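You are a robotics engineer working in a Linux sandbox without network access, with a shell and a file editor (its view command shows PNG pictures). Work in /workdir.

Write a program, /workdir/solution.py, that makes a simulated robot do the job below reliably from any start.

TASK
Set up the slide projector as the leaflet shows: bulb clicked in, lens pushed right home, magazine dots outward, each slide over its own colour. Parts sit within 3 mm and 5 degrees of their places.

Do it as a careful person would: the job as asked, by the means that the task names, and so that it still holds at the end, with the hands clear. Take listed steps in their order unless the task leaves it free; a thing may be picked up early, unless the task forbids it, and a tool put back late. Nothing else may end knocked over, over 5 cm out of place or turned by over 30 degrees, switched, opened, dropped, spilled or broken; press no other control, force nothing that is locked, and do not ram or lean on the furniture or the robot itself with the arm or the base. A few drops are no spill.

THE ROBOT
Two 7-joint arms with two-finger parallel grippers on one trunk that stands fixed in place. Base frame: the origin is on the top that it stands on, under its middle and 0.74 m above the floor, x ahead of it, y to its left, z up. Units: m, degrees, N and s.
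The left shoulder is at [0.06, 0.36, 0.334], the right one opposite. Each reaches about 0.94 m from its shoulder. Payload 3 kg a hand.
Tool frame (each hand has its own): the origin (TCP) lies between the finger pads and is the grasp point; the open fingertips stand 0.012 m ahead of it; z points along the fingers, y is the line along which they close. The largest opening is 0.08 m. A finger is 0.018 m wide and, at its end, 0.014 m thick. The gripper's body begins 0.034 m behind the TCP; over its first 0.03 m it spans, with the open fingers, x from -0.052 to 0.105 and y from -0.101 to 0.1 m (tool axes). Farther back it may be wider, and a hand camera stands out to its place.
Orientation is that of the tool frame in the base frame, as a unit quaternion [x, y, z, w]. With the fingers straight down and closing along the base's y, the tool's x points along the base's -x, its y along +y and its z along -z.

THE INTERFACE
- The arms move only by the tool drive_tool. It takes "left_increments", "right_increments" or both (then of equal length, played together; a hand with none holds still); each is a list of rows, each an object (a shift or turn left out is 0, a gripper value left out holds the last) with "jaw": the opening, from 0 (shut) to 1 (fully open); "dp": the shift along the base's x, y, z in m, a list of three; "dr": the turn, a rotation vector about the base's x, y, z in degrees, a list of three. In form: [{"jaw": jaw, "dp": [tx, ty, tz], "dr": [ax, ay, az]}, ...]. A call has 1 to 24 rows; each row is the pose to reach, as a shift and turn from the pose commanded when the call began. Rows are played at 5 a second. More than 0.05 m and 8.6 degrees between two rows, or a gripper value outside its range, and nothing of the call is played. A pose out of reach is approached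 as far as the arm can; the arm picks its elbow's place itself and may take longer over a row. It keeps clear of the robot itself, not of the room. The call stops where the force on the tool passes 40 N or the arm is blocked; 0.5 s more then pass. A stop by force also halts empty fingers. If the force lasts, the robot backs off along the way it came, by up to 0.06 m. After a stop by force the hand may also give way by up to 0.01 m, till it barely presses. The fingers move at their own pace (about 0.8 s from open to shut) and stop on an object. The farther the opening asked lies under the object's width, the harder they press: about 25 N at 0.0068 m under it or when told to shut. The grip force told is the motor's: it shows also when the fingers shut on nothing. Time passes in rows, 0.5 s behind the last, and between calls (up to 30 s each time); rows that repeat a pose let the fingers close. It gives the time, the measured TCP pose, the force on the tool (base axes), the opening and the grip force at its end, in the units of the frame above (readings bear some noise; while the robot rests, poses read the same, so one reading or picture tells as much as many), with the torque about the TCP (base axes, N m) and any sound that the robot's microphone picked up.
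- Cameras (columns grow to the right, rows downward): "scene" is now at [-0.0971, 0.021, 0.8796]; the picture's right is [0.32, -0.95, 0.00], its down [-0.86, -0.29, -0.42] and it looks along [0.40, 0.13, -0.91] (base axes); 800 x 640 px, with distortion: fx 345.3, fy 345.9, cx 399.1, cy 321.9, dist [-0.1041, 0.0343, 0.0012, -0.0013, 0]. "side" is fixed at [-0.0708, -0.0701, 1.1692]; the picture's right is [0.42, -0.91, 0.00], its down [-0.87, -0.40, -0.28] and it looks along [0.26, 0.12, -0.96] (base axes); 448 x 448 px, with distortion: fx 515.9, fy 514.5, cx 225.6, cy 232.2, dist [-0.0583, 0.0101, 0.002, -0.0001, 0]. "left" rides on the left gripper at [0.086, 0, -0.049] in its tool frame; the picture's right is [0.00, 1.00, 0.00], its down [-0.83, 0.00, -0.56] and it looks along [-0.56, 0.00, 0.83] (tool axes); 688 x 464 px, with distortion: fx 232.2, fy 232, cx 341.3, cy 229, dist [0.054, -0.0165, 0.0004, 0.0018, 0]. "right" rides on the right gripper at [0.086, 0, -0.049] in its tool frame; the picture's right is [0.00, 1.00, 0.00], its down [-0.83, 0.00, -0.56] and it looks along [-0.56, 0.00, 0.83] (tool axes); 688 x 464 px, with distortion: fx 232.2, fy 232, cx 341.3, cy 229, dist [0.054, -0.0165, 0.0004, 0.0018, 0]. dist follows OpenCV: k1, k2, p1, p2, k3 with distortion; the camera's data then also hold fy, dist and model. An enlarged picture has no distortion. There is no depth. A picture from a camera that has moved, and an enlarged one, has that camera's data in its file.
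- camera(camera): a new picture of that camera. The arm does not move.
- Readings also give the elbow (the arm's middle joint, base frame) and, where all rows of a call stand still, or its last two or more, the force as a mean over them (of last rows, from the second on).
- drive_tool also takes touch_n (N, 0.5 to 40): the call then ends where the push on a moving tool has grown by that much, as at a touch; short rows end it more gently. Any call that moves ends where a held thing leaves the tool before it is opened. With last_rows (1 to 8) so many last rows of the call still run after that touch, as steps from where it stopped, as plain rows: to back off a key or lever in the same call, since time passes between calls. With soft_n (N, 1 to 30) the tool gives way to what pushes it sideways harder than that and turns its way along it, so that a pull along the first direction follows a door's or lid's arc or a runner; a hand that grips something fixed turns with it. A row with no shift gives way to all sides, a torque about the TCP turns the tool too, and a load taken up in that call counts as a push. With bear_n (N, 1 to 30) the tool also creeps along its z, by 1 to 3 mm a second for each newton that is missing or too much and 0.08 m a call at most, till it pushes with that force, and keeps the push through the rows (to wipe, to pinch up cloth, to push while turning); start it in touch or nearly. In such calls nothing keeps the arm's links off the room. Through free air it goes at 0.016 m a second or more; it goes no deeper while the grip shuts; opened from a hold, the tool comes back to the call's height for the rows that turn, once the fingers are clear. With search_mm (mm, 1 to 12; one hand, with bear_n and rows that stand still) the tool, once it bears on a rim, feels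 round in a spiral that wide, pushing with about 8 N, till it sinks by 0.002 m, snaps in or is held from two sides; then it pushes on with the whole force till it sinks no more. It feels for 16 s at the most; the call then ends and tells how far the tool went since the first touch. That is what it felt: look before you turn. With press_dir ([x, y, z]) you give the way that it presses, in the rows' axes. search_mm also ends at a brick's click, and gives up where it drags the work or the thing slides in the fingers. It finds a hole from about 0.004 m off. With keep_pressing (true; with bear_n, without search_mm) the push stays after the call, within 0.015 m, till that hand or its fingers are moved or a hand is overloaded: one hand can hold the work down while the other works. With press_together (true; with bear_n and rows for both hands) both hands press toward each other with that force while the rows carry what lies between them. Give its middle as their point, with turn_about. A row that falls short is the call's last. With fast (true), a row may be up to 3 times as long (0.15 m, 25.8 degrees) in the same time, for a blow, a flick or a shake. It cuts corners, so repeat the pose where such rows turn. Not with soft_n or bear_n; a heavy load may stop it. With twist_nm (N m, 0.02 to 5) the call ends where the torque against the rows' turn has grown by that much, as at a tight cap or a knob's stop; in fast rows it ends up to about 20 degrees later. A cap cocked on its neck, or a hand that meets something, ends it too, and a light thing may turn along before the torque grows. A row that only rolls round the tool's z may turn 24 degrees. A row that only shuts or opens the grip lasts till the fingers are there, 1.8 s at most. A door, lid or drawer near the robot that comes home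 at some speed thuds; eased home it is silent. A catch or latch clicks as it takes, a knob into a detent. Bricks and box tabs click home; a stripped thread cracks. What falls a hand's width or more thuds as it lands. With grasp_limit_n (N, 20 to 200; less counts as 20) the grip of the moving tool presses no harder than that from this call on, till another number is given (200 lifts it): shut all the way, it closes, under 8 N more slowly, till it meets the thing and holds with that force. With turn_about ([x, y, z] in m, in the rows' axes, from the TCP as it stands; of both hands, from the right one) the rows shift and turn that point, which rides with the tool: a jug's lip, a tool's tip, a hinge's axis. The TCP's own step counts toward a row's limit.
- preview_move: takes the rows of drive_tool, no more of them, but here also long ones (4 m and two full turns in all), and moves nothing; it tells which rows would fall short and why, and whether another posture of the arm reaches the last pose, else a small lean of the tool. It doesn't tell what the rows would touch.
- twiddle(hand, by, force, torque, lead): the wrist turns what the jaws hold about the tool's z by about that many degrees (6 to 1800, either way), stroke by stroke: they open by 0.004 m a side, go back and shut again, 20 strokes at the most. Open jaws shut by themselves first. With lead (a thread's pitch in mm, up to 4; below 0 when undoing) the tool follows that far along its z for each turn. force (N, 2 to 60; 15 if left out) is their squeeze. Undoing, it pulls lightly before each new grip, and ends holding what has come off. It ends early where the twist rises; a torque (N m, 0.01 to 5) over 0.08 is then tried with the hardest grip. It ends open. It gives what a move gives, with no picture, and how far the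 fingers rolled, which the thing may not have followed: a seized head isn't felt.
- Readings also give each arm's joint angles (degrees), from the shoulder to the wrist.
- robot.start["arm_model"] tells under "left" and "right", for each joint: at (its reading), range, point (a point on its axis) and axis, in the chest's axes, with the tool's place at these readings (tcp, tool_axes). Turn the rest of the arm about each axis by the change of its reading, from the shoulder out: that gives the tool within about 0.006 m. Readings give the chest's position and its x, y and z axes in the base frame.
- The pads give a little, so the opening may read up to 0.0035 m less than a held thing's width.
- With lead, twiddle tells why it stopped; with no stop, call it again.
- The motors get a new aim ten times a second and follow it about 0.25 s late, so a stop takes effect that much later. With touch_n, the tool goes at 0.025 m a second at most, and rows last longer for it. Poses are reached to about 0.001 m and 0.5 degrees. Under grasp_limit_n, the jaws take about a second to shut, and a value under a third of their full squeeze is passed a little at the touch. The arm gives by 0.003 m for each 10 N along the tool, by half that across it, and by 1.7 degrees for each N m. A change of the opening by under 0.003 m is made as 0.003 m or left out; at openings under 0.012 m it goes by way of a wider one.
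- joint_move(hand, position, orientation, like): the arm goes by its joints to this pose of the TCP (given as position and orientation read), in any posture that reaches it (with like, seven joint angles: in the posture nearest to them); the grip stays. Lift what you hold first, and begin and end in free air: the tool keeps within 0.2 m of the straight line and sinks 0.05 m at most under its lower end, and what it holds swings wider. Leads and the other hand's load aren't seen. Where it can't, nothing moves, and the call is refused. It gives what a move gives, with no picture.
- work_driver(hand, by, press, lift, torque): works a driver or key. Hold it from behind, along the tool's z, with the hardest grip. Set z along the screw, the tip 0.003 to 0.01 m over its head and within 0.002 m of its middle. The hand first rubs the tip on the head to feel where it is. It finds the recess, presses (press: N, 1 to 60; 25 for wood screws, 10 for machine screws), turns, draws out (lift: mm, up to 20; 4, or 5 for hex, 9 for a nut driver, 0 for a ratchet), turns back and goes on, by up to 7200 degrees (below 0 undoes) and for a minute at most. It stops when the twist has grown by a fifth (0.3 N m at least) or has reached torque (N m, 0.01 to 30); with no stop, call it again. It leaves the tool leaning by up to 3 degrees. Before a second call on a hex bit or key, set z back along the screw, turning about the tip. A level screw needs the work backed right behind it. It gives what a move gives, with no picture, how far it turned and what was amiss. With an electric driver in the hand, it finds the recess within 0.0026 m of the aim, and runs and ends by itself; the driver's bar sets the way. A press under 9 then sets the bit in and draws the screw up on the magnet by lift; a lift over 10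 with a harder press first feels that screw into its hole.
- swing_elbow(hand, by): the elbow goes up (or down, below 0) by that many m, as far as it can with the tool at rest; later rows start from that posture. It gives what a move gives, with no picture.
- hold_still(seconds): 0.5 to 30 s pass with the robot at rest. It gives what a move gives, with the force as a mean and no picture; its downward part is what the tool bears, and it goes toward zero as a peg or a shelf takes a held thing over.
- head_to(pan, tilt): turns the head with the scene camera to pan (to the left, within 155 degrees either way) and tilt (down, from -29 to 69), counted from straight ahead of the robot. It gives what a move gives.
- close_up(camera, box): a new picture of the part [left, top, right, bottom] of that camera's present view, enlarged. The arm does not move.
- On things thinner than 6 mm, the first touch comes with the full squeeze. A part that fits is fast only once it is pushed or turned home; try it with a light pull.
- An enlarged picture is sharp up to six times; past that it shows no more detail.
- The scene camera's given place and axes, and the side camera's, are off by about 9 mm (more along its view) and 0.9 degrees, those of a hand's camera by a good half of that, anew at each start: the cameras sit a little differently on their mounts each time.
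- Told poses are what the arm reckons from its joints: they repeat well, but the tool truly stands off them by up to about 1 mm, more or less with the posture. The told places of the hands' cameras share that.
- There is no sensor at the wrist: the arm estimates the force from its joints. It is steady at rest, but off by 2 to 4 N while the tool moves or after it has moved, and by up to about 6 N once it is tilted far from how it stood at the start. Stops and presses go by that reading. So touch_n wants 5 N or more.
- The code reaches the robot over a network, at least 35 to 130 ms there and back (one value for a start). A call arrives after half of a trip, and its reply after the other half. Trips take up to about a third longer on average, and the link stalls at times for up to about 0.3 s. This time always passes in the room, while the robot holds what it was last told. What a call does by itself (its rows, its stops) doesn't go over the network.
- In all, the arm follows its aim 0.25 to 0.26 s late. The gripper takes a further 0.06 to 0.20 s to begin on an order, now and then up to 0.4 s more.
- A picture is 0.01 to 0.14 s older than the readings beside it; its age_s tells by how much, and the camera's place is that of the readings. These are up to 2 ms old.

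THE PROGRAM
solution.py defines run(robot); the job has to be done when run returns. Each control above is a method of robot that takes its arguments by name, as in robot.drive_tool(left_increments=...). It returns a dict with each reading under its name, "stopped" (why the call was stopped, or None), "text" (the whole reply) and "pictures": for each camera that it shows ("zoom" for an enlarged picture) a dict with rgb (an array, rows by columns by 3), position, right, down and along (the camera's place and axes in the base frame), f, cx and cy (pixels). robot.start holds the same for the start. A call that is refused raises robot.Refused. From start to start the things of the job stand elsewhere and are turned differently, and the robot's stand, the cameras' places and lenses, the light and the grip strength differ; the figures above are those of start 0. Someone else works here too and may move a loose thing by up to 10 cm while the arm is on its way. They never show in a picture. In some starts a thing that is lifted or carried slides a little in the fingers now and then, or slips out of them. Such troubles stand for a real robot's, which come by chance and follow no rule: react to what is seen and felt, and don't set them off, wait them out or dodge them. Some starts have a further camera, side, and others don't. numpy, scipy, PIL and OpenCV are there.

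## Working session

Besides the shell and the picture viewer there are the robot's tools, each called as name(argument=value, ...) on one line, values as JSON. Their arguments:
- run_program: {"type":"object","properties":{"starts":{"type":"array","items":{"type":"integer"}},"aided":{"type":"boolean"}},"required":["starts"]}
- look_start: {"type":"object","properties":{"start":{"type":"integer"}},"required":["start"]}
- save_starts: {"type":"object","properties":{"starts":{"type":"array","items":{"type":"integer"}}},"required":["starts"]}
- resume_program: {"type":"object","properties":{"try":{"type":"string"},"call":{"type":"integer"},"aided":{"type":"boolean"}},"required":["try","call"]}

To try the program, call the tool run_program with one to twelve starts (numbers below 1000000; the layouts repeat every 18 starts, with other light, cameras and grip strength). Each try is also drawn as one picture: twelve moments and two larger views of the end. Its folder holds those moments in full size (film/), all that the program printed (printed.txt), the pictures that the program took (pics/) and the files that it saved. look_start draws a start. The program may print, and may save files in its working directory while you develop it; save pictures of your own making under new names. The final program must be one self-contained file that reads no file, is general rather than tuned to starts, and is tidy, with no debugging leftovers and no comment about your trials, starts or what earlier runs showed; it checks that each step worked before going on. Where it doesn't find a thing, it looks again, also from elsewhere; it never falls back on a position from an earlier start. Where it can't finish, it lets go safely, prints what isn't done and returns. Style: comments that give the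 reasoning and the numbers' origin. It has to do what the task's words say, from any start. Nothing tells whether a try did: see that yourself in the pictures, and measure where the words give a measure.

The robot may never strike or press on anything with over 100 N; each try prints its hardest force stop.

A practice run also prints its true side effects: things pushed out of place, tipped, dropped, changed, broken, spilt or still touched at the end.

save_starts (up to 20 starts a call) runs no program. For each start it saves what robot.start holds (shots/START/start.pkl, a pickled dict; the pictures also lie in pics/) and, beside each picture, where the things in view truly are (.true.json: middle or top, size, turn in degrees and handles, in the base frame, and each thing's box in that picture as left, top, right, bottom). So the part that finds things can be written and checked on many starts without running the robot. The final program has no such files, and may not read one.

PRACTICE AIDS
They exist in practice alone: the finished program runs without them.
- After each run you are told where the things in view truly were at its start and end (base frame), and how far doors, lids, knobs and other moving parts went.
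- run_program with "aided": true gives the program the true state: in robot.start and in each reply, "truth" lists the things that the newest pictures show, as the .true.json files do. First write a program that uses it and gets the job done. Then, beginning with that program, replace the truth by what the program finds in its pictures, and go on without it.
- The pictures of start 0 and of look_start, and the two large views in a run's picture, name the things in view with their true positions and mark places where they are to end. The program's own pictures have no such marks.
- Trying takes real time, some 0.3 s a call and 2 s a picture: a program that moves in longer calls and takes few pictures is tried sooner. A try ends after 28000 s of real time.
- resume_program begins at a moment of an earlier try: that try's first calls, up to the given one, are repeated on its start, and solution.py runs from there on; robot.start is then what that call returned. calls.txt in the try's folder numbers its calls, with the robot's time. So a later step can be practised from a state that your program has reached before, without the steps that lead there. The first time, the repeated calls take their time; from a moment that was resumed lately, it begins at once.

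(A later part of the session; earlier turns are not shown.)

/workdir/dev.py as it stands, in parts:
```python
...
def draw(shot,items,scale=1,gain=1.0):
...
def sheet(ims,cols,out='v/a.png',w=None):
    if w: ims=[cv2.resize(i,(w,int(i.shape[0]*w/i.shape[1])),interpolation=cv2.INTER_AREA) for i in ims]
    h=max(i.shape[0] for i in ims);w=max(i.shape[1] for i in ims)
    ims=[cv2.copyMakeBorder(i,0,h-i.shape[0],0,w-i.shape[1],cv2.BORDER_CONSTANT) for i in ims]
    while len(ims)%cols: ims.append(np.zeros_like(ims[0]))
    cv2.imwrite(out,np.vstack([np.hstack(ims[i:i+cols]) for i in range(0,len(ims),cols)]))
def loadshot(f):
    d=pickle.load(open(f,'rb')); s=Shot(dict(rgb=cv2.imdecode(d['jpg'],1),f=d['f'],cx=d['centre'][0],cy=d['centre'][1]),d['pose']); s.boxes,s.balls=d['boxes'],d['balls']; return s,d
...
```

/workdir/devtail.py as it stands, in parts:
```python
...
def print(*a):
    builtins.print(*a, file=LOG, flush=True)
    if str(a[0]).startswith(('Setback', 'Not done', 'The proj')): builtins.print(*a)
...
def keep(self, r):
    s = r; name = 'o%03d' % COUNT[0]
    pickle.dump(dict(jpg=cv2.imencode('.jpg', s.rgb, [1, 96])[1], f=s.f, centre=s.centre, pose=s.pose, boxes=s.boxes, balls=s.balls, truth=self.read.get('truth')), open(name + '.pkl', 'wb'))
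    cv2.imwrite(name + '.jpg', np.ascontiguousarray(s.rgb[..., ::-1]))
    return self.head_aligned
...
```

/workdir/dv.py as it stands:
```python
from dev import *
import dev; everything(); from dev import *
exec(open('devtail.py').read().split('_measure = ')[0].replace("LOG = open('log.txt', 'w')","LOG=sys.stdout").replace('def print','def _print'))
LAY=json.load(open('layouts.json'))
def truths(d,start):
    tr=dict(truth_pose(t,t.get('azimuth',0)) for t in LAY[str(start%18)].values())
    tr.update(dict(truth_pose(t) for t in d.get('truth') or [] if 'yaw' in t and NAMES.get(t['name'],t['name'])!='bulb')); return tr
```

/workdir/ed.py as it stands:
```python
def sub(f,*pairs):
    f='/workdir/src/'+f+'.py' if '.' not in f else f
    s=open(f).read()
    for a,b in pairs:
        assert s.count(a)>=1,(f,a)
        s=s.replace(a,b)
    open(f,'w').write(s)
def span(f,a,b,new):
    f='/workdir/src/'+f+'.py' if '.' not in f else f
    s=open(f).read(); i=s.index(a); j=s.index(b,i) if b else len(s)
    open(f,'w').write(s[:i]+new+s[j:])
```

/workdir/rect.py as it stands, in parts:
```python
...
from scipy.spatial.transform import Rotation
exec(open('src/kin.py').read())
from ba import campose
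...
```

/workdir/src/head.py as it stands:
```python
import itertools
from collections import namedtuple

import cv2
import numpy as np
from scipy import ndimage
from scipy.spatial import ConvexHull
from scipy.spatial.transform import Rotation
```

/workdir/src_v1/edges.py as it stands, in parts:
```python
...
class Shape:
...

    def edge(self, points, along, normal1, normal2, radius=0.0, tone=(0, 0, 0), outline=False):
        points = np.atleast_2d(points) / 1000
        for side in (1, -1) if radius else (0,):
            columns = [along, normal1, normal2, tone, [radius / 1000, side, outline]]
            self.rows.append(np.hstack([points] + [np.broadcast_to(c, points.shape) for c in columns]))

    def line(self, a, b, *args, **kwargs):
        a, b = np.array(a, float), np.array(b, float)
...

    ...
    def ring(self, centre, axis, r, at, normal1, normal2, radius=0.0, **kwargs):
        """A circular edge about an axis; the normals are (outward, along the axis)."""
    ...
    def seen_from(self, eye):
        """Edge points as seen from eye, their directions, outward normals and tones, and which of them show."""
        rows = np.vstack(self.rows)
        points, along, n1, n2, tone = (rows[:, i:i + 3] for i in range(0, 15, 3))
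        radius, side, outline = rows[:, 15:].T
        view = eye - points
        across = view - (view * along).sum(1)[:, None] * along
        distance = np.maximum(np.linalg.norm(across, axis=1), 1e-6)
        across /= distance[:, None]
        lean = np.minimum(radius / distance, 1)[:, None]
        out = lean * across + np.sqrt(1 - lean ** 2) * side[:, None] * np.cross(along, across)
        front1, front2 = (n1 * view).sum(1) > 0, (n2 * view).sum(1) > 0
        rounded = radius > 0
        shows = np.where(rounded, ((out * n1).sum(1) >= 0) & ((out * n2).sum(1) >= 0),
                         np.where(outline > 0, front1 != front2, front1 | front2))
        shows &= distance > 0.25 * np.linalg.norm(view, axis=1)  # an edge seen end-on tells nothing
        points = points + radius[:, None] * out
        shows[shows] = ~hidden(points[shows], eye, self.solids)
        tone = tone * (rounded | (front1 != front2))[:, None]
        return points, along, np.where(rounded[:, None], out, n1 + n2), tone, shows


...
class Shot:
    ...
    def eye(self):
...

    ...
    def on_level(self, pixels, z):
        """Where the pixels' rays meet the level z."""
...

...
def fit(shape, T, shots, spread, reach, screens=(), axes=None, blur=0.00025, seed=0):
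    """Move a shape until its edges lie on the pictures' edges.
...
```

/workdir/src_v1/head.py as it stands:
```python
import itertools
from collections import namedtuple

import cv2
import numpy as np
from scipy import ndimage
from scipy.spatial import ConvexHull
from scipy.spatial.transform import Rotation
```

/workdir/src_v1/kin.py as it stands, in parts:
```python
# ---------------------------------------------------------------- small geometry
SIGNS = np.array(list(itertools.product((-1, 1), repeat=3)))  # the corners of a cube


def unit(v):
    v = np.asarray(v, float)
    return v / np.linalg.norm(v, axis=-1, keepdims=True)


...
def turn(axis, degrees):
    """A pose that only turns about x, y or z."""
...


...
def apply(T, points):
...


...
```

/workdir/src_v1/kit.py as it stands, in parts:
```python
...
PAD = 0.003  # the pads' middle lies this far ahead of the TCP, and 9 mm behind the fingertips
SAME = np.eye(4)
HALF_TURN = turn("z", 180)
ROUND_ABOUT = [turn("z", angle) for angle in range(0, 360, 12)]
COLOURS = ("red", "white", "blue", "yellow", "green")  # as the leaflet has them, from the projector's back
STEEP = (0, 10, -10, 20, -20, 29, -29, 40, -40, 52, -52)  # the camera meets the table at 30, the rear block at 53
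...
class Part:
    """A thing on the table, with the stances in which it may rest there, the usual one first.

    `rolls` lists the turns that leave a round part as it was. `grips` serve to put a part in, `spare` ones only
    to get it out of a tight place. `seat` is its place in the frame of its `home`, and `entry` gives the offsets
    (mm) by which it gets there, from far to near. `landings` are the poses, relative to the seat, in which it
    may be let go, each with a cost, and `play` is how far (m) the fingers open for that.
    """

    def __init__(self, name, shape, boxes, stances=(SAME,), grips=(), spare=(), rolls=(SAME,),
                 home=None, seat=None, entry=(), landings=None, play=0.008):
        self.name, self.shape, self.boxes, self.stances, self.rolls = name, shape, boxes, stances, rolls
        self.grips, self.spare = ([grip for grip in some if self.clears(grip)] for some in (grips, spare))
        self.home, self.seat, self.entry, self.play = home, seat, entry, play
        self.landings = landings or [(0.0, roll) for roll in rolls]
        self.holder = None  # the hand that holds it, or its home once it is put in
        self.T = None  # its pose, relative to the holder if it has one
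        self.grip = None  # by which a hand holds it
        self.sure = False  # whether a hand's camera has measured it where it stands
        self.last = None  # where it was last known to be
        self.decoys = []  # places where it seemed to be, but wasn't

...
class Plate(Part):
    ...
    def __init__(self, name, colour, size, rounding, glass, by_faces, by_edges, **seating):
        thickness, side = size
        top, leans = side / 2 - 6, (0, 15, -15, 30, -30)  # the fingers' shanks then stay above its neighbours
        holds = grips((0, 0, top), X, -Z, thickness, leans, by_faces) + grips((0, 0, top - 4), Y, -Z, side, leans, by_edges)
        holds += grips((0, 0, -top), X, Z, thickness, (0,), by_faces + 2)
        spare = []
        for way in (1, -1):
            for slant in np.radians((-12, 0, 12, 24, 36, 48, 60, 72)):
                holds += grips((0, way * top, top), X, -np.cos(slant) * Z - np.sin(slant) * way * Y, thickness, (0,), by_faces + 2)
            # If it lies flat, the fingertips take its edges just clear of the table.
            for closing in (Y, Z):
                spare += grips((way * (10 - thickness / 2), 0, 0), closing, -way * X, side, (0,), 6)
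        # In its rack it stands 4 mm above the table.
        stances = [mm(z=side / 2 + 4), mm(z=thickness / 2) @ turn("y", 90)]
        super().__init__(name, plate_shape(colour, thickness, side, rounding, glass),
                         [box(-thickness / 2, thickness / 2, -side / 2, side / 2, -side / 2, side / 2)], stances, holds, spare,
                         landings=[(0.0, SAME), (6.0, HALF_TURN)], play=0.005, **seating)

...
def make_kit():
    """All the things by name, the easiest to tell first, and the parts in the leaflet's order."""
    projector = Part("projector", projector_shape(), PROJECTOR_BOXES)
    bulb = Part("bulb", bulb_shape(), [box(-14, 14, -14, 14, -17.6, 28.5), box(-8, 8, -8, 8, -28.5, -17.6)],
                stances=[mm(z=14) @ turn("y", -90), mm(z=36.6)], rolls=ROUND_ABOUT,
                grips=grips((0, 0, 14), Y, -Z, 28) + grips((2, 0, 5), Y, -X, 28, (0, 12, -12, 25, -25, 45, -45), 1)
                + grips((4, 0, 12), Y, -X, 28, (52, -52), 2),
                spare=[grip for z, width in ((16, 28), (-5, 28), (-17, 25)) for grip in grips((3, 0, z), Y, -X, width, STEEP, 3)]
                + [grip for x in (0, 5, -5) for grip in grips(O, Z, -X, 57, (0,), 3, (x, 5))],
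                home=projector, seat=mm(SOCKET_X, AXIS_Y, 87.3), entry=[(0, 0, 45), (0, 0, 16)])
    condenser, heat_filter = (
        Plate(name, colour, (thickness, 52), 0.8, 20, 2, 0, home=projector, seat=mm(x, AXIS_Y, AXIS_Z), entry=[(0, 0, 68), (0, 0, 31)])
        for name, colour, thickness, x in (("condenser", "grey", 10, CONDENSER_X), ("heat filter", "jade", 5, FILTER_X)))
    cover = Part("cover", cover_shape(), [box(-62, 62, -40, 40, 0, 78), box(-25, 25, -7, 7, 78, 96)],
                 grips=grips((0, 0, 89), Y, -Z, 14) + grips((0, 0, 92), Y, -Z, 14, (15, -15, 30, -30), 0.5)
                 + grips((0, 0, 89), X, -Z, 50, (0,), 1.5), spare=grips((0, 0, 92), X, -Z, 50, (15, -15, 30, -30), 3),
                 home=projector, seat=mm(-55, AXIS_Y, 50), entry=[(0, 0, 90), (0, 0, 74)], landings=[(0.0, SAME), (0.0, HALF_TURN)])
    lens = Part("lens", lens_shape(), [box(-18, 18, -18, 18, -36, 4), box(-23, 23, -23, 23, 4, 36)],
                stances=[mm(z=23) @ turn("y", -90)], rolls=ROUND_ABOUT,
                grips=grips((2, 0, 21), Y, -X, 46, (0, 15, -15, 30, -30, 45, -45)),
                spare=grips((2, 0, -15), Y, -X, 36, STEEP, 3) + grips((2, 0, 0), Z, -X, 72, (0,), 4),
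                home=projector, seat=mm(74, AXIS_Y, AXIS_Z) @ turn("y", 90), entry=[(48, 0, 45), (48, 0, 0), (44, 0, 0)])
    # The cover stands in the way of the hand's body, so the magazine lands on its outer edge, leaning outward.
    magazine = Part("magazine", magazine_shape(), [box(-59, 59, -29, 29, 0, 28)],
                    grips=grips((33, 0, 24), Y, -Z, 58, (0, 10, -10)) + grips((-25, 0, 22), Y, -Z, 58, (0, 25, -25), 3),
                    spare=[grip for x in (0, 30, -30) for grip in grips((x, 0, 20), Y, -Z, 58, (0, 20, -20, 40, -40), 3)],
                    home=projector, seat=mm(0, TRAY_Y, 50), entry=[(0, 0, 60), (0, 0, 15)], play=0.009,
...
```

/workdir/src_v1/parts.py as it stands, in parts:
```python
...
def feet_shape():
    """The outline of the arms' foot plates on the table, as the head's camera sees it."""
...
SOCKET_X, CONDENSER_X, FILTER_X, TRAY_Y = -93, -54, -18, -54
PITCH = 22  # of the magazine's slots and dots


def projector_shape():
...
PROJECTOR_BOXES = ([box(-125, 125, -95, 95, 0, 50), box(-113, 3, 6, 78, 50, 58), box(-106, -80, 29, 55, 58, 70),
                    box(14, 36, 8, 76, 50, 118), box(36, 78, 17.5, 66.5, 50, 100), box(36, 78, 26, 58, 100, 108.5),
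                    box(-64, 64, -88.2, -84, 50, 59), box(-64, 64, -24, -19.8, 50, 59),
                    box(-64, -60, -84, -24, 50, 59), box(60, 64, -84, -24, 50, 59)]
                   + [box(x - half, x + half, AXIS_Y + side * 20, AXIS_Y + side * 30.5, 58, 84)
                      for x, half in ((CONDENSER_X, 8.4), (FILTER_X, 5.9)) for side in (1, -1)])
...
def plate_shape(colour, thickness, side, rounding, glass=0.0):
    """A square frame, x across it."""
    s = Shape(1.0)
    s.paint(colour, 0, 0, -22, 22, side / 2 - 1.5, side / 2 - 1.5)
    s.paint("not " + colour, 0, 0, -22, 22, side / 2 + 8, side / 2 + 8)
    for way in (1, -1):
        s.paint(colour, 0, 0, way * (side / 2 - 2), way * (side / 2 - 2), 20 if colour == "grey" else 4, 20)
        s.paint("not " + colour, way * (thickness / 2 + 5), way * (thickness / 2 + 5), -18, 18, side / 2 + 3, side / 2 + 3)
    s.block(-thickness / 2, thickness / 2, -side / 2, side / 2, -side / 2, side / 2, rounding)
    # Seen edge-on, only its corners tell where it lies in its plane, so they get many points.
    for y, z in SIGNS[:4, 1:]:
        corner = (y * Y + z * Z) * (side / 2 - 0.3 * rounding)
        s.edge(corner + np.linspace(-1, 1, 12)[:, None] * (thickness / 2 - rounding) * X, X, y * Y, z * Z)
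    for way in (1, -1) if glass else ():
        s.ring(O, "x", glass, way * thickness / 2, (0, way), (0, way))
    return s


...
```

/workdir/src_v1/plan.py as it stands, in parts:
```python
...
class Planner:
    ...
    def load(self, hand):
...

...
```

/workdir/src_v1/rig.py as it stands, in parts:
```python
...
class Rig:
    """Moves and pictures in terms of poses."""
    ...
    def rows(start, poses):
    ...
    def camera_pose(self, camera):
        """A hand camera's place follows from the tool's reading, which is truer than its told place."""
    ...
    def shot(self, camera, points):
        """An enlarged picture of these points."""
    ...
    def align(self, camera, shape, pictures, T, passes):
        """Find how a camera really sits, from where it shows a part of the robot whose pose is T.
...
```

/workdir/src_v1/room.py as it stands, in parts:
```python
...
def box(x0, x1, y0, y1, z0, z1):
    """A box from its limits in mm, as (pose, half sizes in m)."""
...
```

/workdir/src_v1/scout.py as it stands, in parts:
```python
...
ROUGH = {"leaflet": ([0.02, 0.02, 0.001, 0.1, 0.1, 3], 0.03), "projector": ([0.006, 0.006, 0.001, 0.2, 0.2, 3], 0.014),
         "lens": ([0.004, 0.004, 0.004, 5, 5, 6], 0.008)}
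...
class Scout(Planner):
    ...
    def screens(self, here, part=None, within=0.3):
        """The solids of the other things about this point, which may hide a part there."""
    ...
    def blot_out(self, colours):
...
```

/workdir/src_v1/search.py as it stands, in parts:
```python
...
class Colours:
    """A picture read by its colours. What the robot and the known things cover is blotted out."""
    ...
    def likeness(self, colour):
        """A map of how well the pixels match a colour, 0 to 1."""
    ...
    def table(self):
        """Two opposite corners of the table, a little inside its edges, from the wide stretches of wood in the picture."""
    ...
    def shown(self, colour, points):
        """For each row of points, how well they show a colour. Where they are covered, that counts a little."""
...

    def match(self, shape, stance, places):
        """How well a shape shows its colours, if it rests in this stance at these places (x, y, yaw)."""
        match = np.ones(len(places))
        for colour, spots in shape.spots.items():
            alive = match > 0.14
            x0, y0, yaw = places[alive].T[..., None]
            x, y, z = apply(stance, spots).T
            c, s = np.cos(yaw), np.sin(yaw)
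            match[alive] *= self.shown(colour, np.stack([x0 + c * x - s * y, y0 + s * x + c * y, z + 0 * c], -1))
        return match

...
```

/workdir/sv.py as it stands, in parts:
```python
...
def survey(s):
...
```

```bash
cd /workdir && python3 - <<'E'
from ed import *
span('search','    def match(self, shape, stance, places):',None,'''    def match(self, shape, poses):
        """How well a shape shows its colours at each of these poses."""
        match = np.ones(len(poses))
        for colour, spots in shape.spots.items():
            alive = match > 0.1
            match[alive] *= self.shown(colour, spots @ poses[alive, :3, :3].transpose(0, 2, 1) + poses[alive, None, :3, 3])
        return match

    def candidates(self, shape, stance, area, most=5):
        """The poses in this stance, between these two corners of an area, that match best: (match, pose)."""
        def posed(places):
            poses = np.tile(SAME, (len(places), 1, 1))
            poses[:, :2, 3], poses[:, :3, :3] = places[:, :2], Rotation.from_rotvec(places[:, 2:] * Z).as_matrix()
            return poses @ stance

        colour, key = shape.key[0], apply(stance, shape.key[1])
        size = np.linalg.norm(np.vstack(list(shape.spots.values())), axis=1).max()
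        step, yaws = min(size / 10, 0.015), np.radians(np.arange(0, 360, 10))
        seeds = self.shot.on_level(np.argwhere((self.likeness(colour) > 0.4) > self.covered)[:, ::-1], key[2])[:, :2]
        seeds = seeds[((seeds > area[0]) & (seeds < area[1])).all(1)]
        cells, index, counts = np.unique(np.round(seeds / step) @ [1, 1e4], return_inverse=True, return_counts=True)
        if not len(cells):
            return []
        seeds = np.column_stack([np.bincount(index, seeds[:, i]) / counts for i in (0, 1)])
        yaws, seeds = np.tile(yaws, len(seeds)), np.repeat(seeds, len(yaws), 0)
        c, s = np.cos(yaws), np.sin(yaws)
        places = np.column_stack([seeds[:, 0] - c * key[0] + s * key[1], seeds[:, 1] - s * key[0] - c * key[1], yaws])
        match = np.concatenate([self.match(shape, posed(some)) for some in np.array_split(places, len(places) // 5000 + 1)])
        rng, found = np.random.default_rng(0), []
        while len(found) < most and match.max() > 0.14:
            best = places[np.argmax(match)]
            match[np.linalg.norm(places[:, :2] - best[:2], axis=1) < size / 2] = 0
            for narrow in (1, 0.6, 0.3):
                tries = best + np.vstack([O, rng.normal(size=(150, 3))]) * [step, step, 0.1] * narrow
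                matches = self.match(shape, posed(tries))
                best = tries[np.argsort(-matches)[:8]].mean(0)
            found.append((matches.max(), posed(best[None])[0]))
        return found
''')
sub('kit',('SAME = np.eye(4)\n',''))
sub('kin',('def unit(v):','SAME = np.eye(4)\n\n\ndef unit(v):'))
sub('kin',('  # the corners of a cube\n\n\nSAME','  # the corners of a cube\nSAME')) if '  # the corners of a cube\n\n\nSAME' in open('src/kin.py').read() else None
sub('parts',('''    for way in (1, -1) if glass else ():
        s.ring(O, "x", glass, way * thickness / 2, (0, way), (0, way))
''','''    for way in (1, -1):
        if glass:
            s.ring(O, "x", glass, way * thickness / 2, (0, way), (0, way))
        else:
            window = [(way * thickness / 2, y * WINDOW[0], z * WINDOW[1]) for y, z in ((1, 1), (1, -1), (-1, -1), (-1, 1), (1, 1))]
            for a, b in zip(window, window[1:]):
                s.line(a, b, way * X, way * X)
'''),('''PITCH = 22  # of the magazine's slots and dots
''','''PITCH = 22  # of the magazine's slots and dots
WINDOW = (17.3, 11.5)  # half the width and height of a slide's picture
'''))
E
head -12 src/kin.py; tail -4 src/head.py
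cat > t35.py <<'E'
from dv import *
kit,_=make_kit(); ims=[]
for f in ['runs/024_start4/f109_white_slide.pkl','runs/024_start4/f110_white_slide.pkl']+sorted(glob.glob('runs/024_start8/f*_slide.pkl'))[:10]:
    s,d=loadshot(f); sh=kit[d['part']].shape
    T,found,share=fit(sh,d['T0'],[s],d['spread'],d['reach'],d['screens'],d['axes'])
    print(f[-24:],d['who'],'%.2f %.2f -> %.2f %.2f'%(d['found'],d['share'],found,share),(1000*(T-d['T'])[:3,3]).round(1))
    ims.append(draw(s,[(sh,T)]))
sheet(ims[:4],2)
E
OMP_NUM_THREADS=1 python3 t35.py
```

```text
# ---------------------------------------------------------------- small geometry
SIGNS = np.array(list(itertools.product((-1, 1), repeat=3)))  # the corners of a cube
SAME = np.eye(4)


def unit(v):
    v = np.asarray(v, float)
    return v / np.linalg.norm(v, axis=-1, keepdims=True)


def pose(p=(0, 0, 0), rot=None):
    """A 4 x 4 pose from a place and a rotation matrix."""
from scipy.spatial import ConvexHull
from scipy.spatial.transform import Rotation


rt4/f109_white_slide.pkl hand_over 0.87 0.74 -> 0.66 0.83 [-0.1 -0.1  0. ]
rt4/f110_white_slide.pkl hand_over 0.85 0.86 -> 0.72 0.84 [ 0.4 -0.1 -0.1]
tart8/f054_red_slide.pkl refine 0.94 0.90 -> 0.71 1.00 [-9.3 -5.  -0.1]
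art8/f055_blue_slide.pkl refine 0.91 0.60 -> 0.82 0.62 [-0.1  0.1  0.1]
rt8/f056_green_slide.pkl refine 0.89 0.60 -> 0.84 0.62 [ 0.  -0.1  0. ]
tart8/f059_red_slide.pkl check_seat 0.92 0.90 -> 0.89 0.90 [ 0.   0.2 -0.5]
rt8/f060_white_slide.pkl refine 0.94 0.82 -> 0.94 0.82 [0. 0. 0.]
t8/f061_yellow_slide.pkl refine 0.94 0.60 -> 0.78 0.63 [-0.2 -0.   0. ]
rt8/f064_white_slide.pkl check_seat 0.90 0.80 -> 0.83 0.86 [0.2 1.8 1.7]
art8/f065_blue_slide.pkl refine 0.88 0.90 -> 0.78 0.90 [-3.9 -2.1 -0.1]
art8/f068_blue_slide.pkl check_seat 0.93 0.90 -> 0.93 0.90 [ 0.  -0.   0.2]
t8/f069_yellow_slide.pkl refine 0.95 0.81 -> 0.92 0.81 [-0.1 -0.  -0.1]
```

View /workdir/v/a.png

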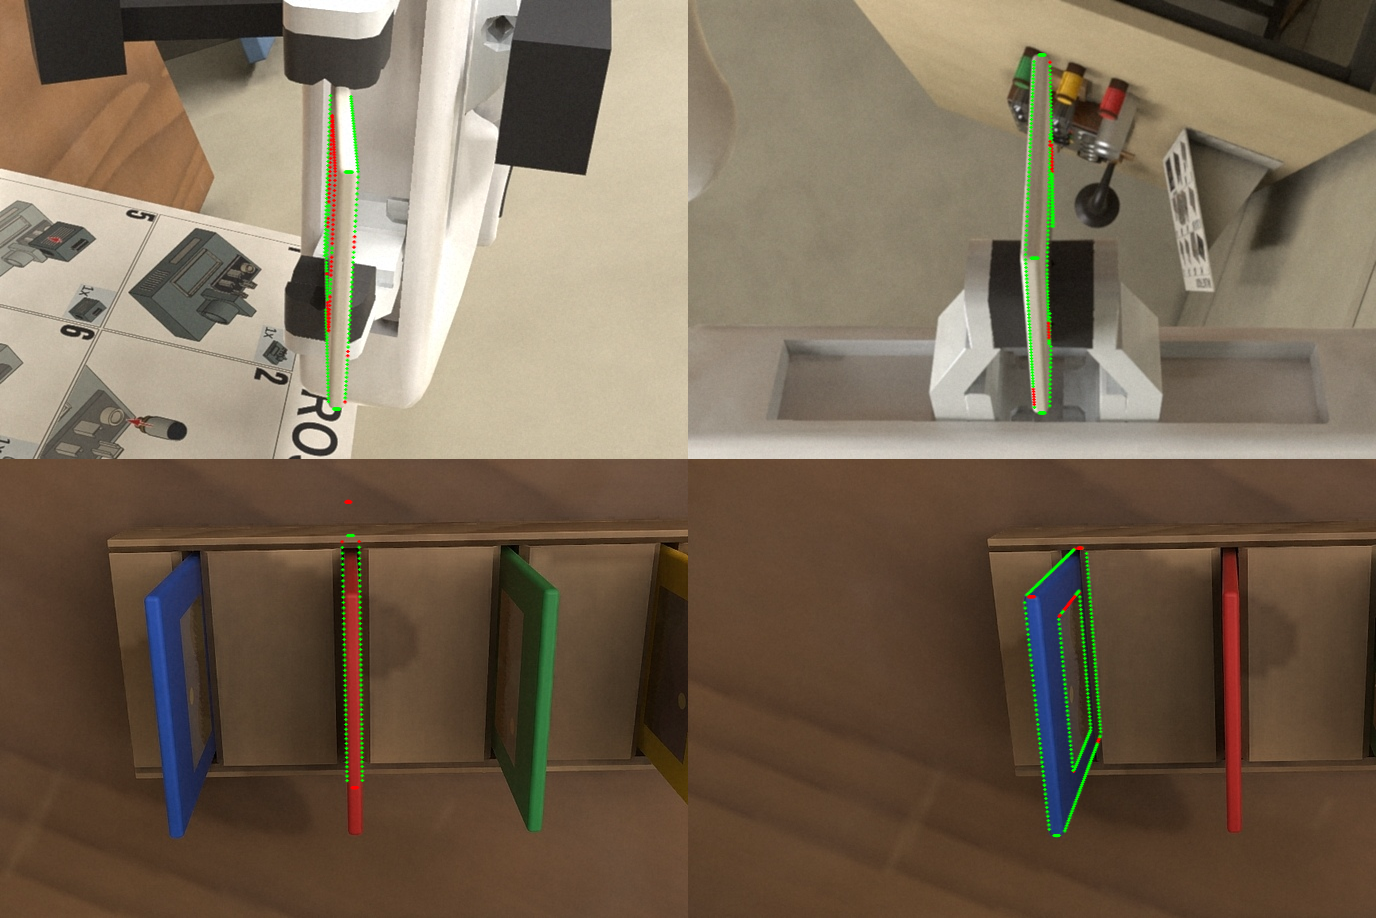

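```bash
cd /workdir && python3 - <<'E'
from ed import *
sub('edges',('''    def edge(self, points, along, normal1, normal2, radius=0.0, tone=(0, 0, 0), outline=False):
        points = np.atleast_2d(points) / 1000
        for side in (1, -1) if radius else (0,):
            columns = [along, normal1, normal2, tone, [radius / 1000, side, outline]]
            self.rows.append(np.hstack([points] + [np.broadcast_to(c, points.shape) for c in columns]))
''','''    def edge(self, points, along, normal1, normal2, radius=0.0, tone=(0, 0, 0), outline=False, printed=False):
        points = np.atleast_2d(points) / 1000
        for side in (1, -1) if radius else (0,):
            columns = [along, normal1, normal2, tone, [radius / 1000, side, outline, printed]]
            self.rows.append(np.hstack([points] + [np.broadcast_to(c, (len(points), np.shape(c)[-1])) for c in columns]))
'''),('radius, side, outline = rows[:, 15:].T','radius, side, outline, printed = rows[:, 15:].T'),
('''  # an edge seen end-on tells nothing
''','''  # an edge seen end-on tells nothing
        shows &= (printed == 0) | ((n1 * unit(view)).sum(1) > 0.3)  # nor does print on a face seen edge-on
'''))
sub('parts',('s.line(a, b, way * X, way * X)','s.line(a, b, way * X, way * X, printed=True)'))
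sub('kit',('''    `rolls` lists the turns that leave a round part as it was.''','''    `least` is the share of its edges that a picture must show: true fits find more, and false ones less.
    `rolls` lists the turns that leave a round part as it was.'''),
('def __init__(self, name, shape, boxes, stances=(SAME,)','def __init__(self, name, shape, boxes, least=0.5, stances=(SAME,)'),
('''        self.name, self.shape, self.boxes, self.stances, self.rolls = name, shape, boxes, stances, rolls
''','''        self.name, self.shape, self.boxes, self.least = name, shape, boxes, least
        self.stances, self.rolls = stances, rolls
'''),
('side / 2)], stances, holds, spare,','side / 2)], 0.5, stances, holds, spare,'),
('projector_shape(), PROJECTOR_BOXES)','projector_shape(), PROJECTOR_BOXES, 0.33)'),
('-28.5, -17.6)],\n','-28.5, -17.6)], 0.42,\n'),
('box(-23, 23, -23, 23, 4, 36)],\n','box(-23, 23, -23, 23, 4, 36)], 0.46,\n'),
)
E
cat > t36.py <<'E'
# score statistics for the recogniser on head pictures
from dv import *
import sv
from multiprocessing import Pool
def shots():
    out=[('s',s) for s in range(36,54)]+[('r',f) for f in sorted(glob.glob('runs/02[34]*/o000.pkl'))]
    return out
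def get(k):
    if k[0]=='r':
        s,d=loadshot(k[1]); return s,truths(d,int(k[1].split('start')[1].split('/')[0]))
    f=f'cache/h{k[1]}.pkl'
    if not os.path.exists(f):
        sh,th=sv.survey(k[1]); sh=sh[0]
        rig=Rig.__new__(Rig); rig.head=sh.pose; rig.mount={'scene':np.eye(4)}
        rig.align('scene',feet_shape(),[dict(rgb=sh.rgb,f=sh.f,cx=sh.centre[0],cy=sh.centre[1])],np.eye(4),[([0.008, 0.008, 0.009] + [0.55] * 3, 0.025, 0.0007), ([0.003] * 3 + [0.3] * 3, 0.006, 0.0007)])
        pickle.dump(dict(jpg=cv2.imencode('.png',sh.rgb)[1],f=sh.f,centre=sh.centre,pose=rig.camera_pose('scene'),boxes=sh.boxes,balls=sh.balls,truth=None),open(f,'wb'))
    s,d=loadshot(f); return s,truths(d,k[1])
def one(k):
    s,tr=get(k); S=Scout(None); c=Colours(s); area=c.table(); rows=[]
    for n,p in S.kit.items(): p.T=tr.get(n)
    for n,p in S.kit.items():
        if n not in tr: continue
        p.T=None; c=Colours(s) if 0 else c; keep=c.covered.copy(); S.blot_out(c) if n not in('leaflet','projector') else None
        sp,re_=ROUGH.get(n, ([0.004, 0.004, 0.001, 0.5, 0.5, 6], 0.006)); scr=S.screens(tr[n][:3,3],p)
        T,f,sh=max((fit(p.shape,tr[n]@turn('x',a),[s],sp,re_,scr,None,0.0006,seed) for seed in range(3) for a in (0,)),key=lambda r:r[1])
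        rows.append((k[1],n,True,f,sh,c.match(p.shape,T[None])[0],np.linalg.norm((T-tr[n])[:3,3])))
        c.covered=keep.copy()
        for m,T0 in c.candidates(p.shape,p.stances[0],area):
            if np.linalg.norm((T0-tr[n])[:3,3])<0.025: continue
            T,f,sh=max((fit(p.shape,T0,[s],sp,re_,(),None,0.0006,seed) for seed in range(3)),key=lambda r:r[1])
            near=min(tr,key=lambda q:np.linalg.norm((T-tr[q])[:2,3]))
            rows.append((k[1],n,False,f,sh,c.match(p.shape,T[None])[0],near))
        p.T=tr[n]
    return rows
if __name__=='__main__':
    os.makedirs('cache',exist_ok=True)
    with Pool(2) as P: R=sum(P.map(one,shots(),1),[])
    pickle.dump(R,open('cache/R.pkl','wb'))
E
time OMP_NUM_THREADS=1 python3 t36.py; cat > t37.py <<'E'
import pickle,numpy as np
R=pickle.load(open('cache/R.pkl','rb'))
for n in dict.fromkeys(r[1] for r in R):
    t=[r for r in R if r[1]==n and r[2] and r[4]>0.6]; f=[r for r in R if r[1]==n and not r[2] and r[4]>0.5 and r[5]>0.1]
    print('%-12s'%n,'n',len(t),'found',np.percentile([r[3] for r in t],[0,10,50]).round(2),'match',np.percentile([r[5] for r in t],[0,10,50]).round(2),'| false',[('%.2f %.2f %.2f'%r[3:6],r[6][:5]) for r in sorted(f,key=lambda r:-r[3]*r[5]**0.3)[:3]])
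E
python3 t37.py
```

```text
leaflet      n 26 found [0.5  0.63 0.73] match [0.71 0.75 0.78] | false [('0.41 0.80 0.42', 'leafl'), ('0.42 0.70 0.39', 'leafl'), ('0.40 0.77 0.41', 'leafl')]
projector    n 26 found [0.45 0.48 0.55] match [0.93 0.93 0.98] | false [('0.27 1.00 0.57', 'proje'), ('0.25 0.98 0.56', 'proje'), ('0.25 0.98 0.56', 'proje')]
cover        n 26 found [0.63 0.74 0.79] match [0.68 0.76 0.88] | false [('0.30 1.00 0.75', 'proje'), ('0.28 1.00 0.78', 'proje'), ('0.30 1.00 0.59', 'proje')]
magazine     n 26 found [0.4  0.52 0.57] match [0.62 0.67 0.73] | false [('0.46 1.00 0.54', 'magaz'), ('0.41 1.00 0.46', 'magaz'), ('0.37 1.00 0.31', 'magaz')]
lens         n 26 found [0.5  0.58 0.68] match [0.32 0.42 0.49] | false [('0.34 1.00 0.30', 'proje'), ('0.34 1.00 0.23', 'proje'), ('0.29 1.00 0.37', 'proje')]
red slide    n 26 found [0.57 0.58 0.64] match [0.42 0.52 0.65] | false [('0.36 1.00 0.43', 'red s'), ('0.35 1.00 0.42', 'red s'), ('0.34 1.00 0.45', 'red s')]
blue slide   n 26 found [0.49 0.58 0.68] match [0.57 0.63 0.65] | false [('0.50 1.00 0.35', 'red s'), ('0.47 1.00 0.39', 'red s'), ('0.44 1.00 0.32', 'red s')]
yellow slide n 26 found [0.49 0.53 0.63] match [0.44 0.47 0.63] | false [('0.31 1.00 0.42', 'yello'), ('0.31 1.00 0.44', 'yello'), ('0.31 1.00 0.43', 'yello')]
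green slide  n 26 found [0.56 0.59 0.69] match [0.43 0.59 0.7 ] | false [('0.67 1.00 0.35', 'heat '), ('0.75 1.00 0.23', 'heat '), ('0.64 1.00 0.37', 'heat ')]
heat filter  n 24 found [0.46 0.51 0.56] match [0.6  0.65 0.73] | false [('0.73 1.00 0.40', 'green'), ('0.64 1.00 0.43', 'green'), ('0.61 1.00 0.42', 'green')]
white slide  n 26 found [0.63 0.67 0.78] match [0.63 0.65 0.72] | false [('0.43 1.00 0.57', 'leafl'), ('0.42 1.00 0.59', 'leafl'), ('0.42 1.00 0.54', 'cover')]
condenser    n 23 found [0.42 0.43 0.48] match [0.5  0.52 0.58] | false [('0.46 1.00 0.50', 'white'), ('0.43 1.00 0.60', 'white'), ('0.44 1.00 0.50', 'white')]
bulb         n 16 found [0.44 0.47 0.54] match [0.26 0.33 0.51] | false [('0.26 1.00 0.37', 'magaz'), ('0.27 1.00 0.28', 'magaz'), ('0.25 1.00 0.15', 'magaz')]
lamp block   n 19 found [0.55 0.6  0.66] match [0.63 0.66 0.93] | false [('0.30 1.00 0.32', 'heat '), ('0.25 1.00 0.44', 'lamp '), ('0.35 1.00 0.13', 'red s')]
real	4m0.382s
user	7m41.254s
sys	0m6.479s
```

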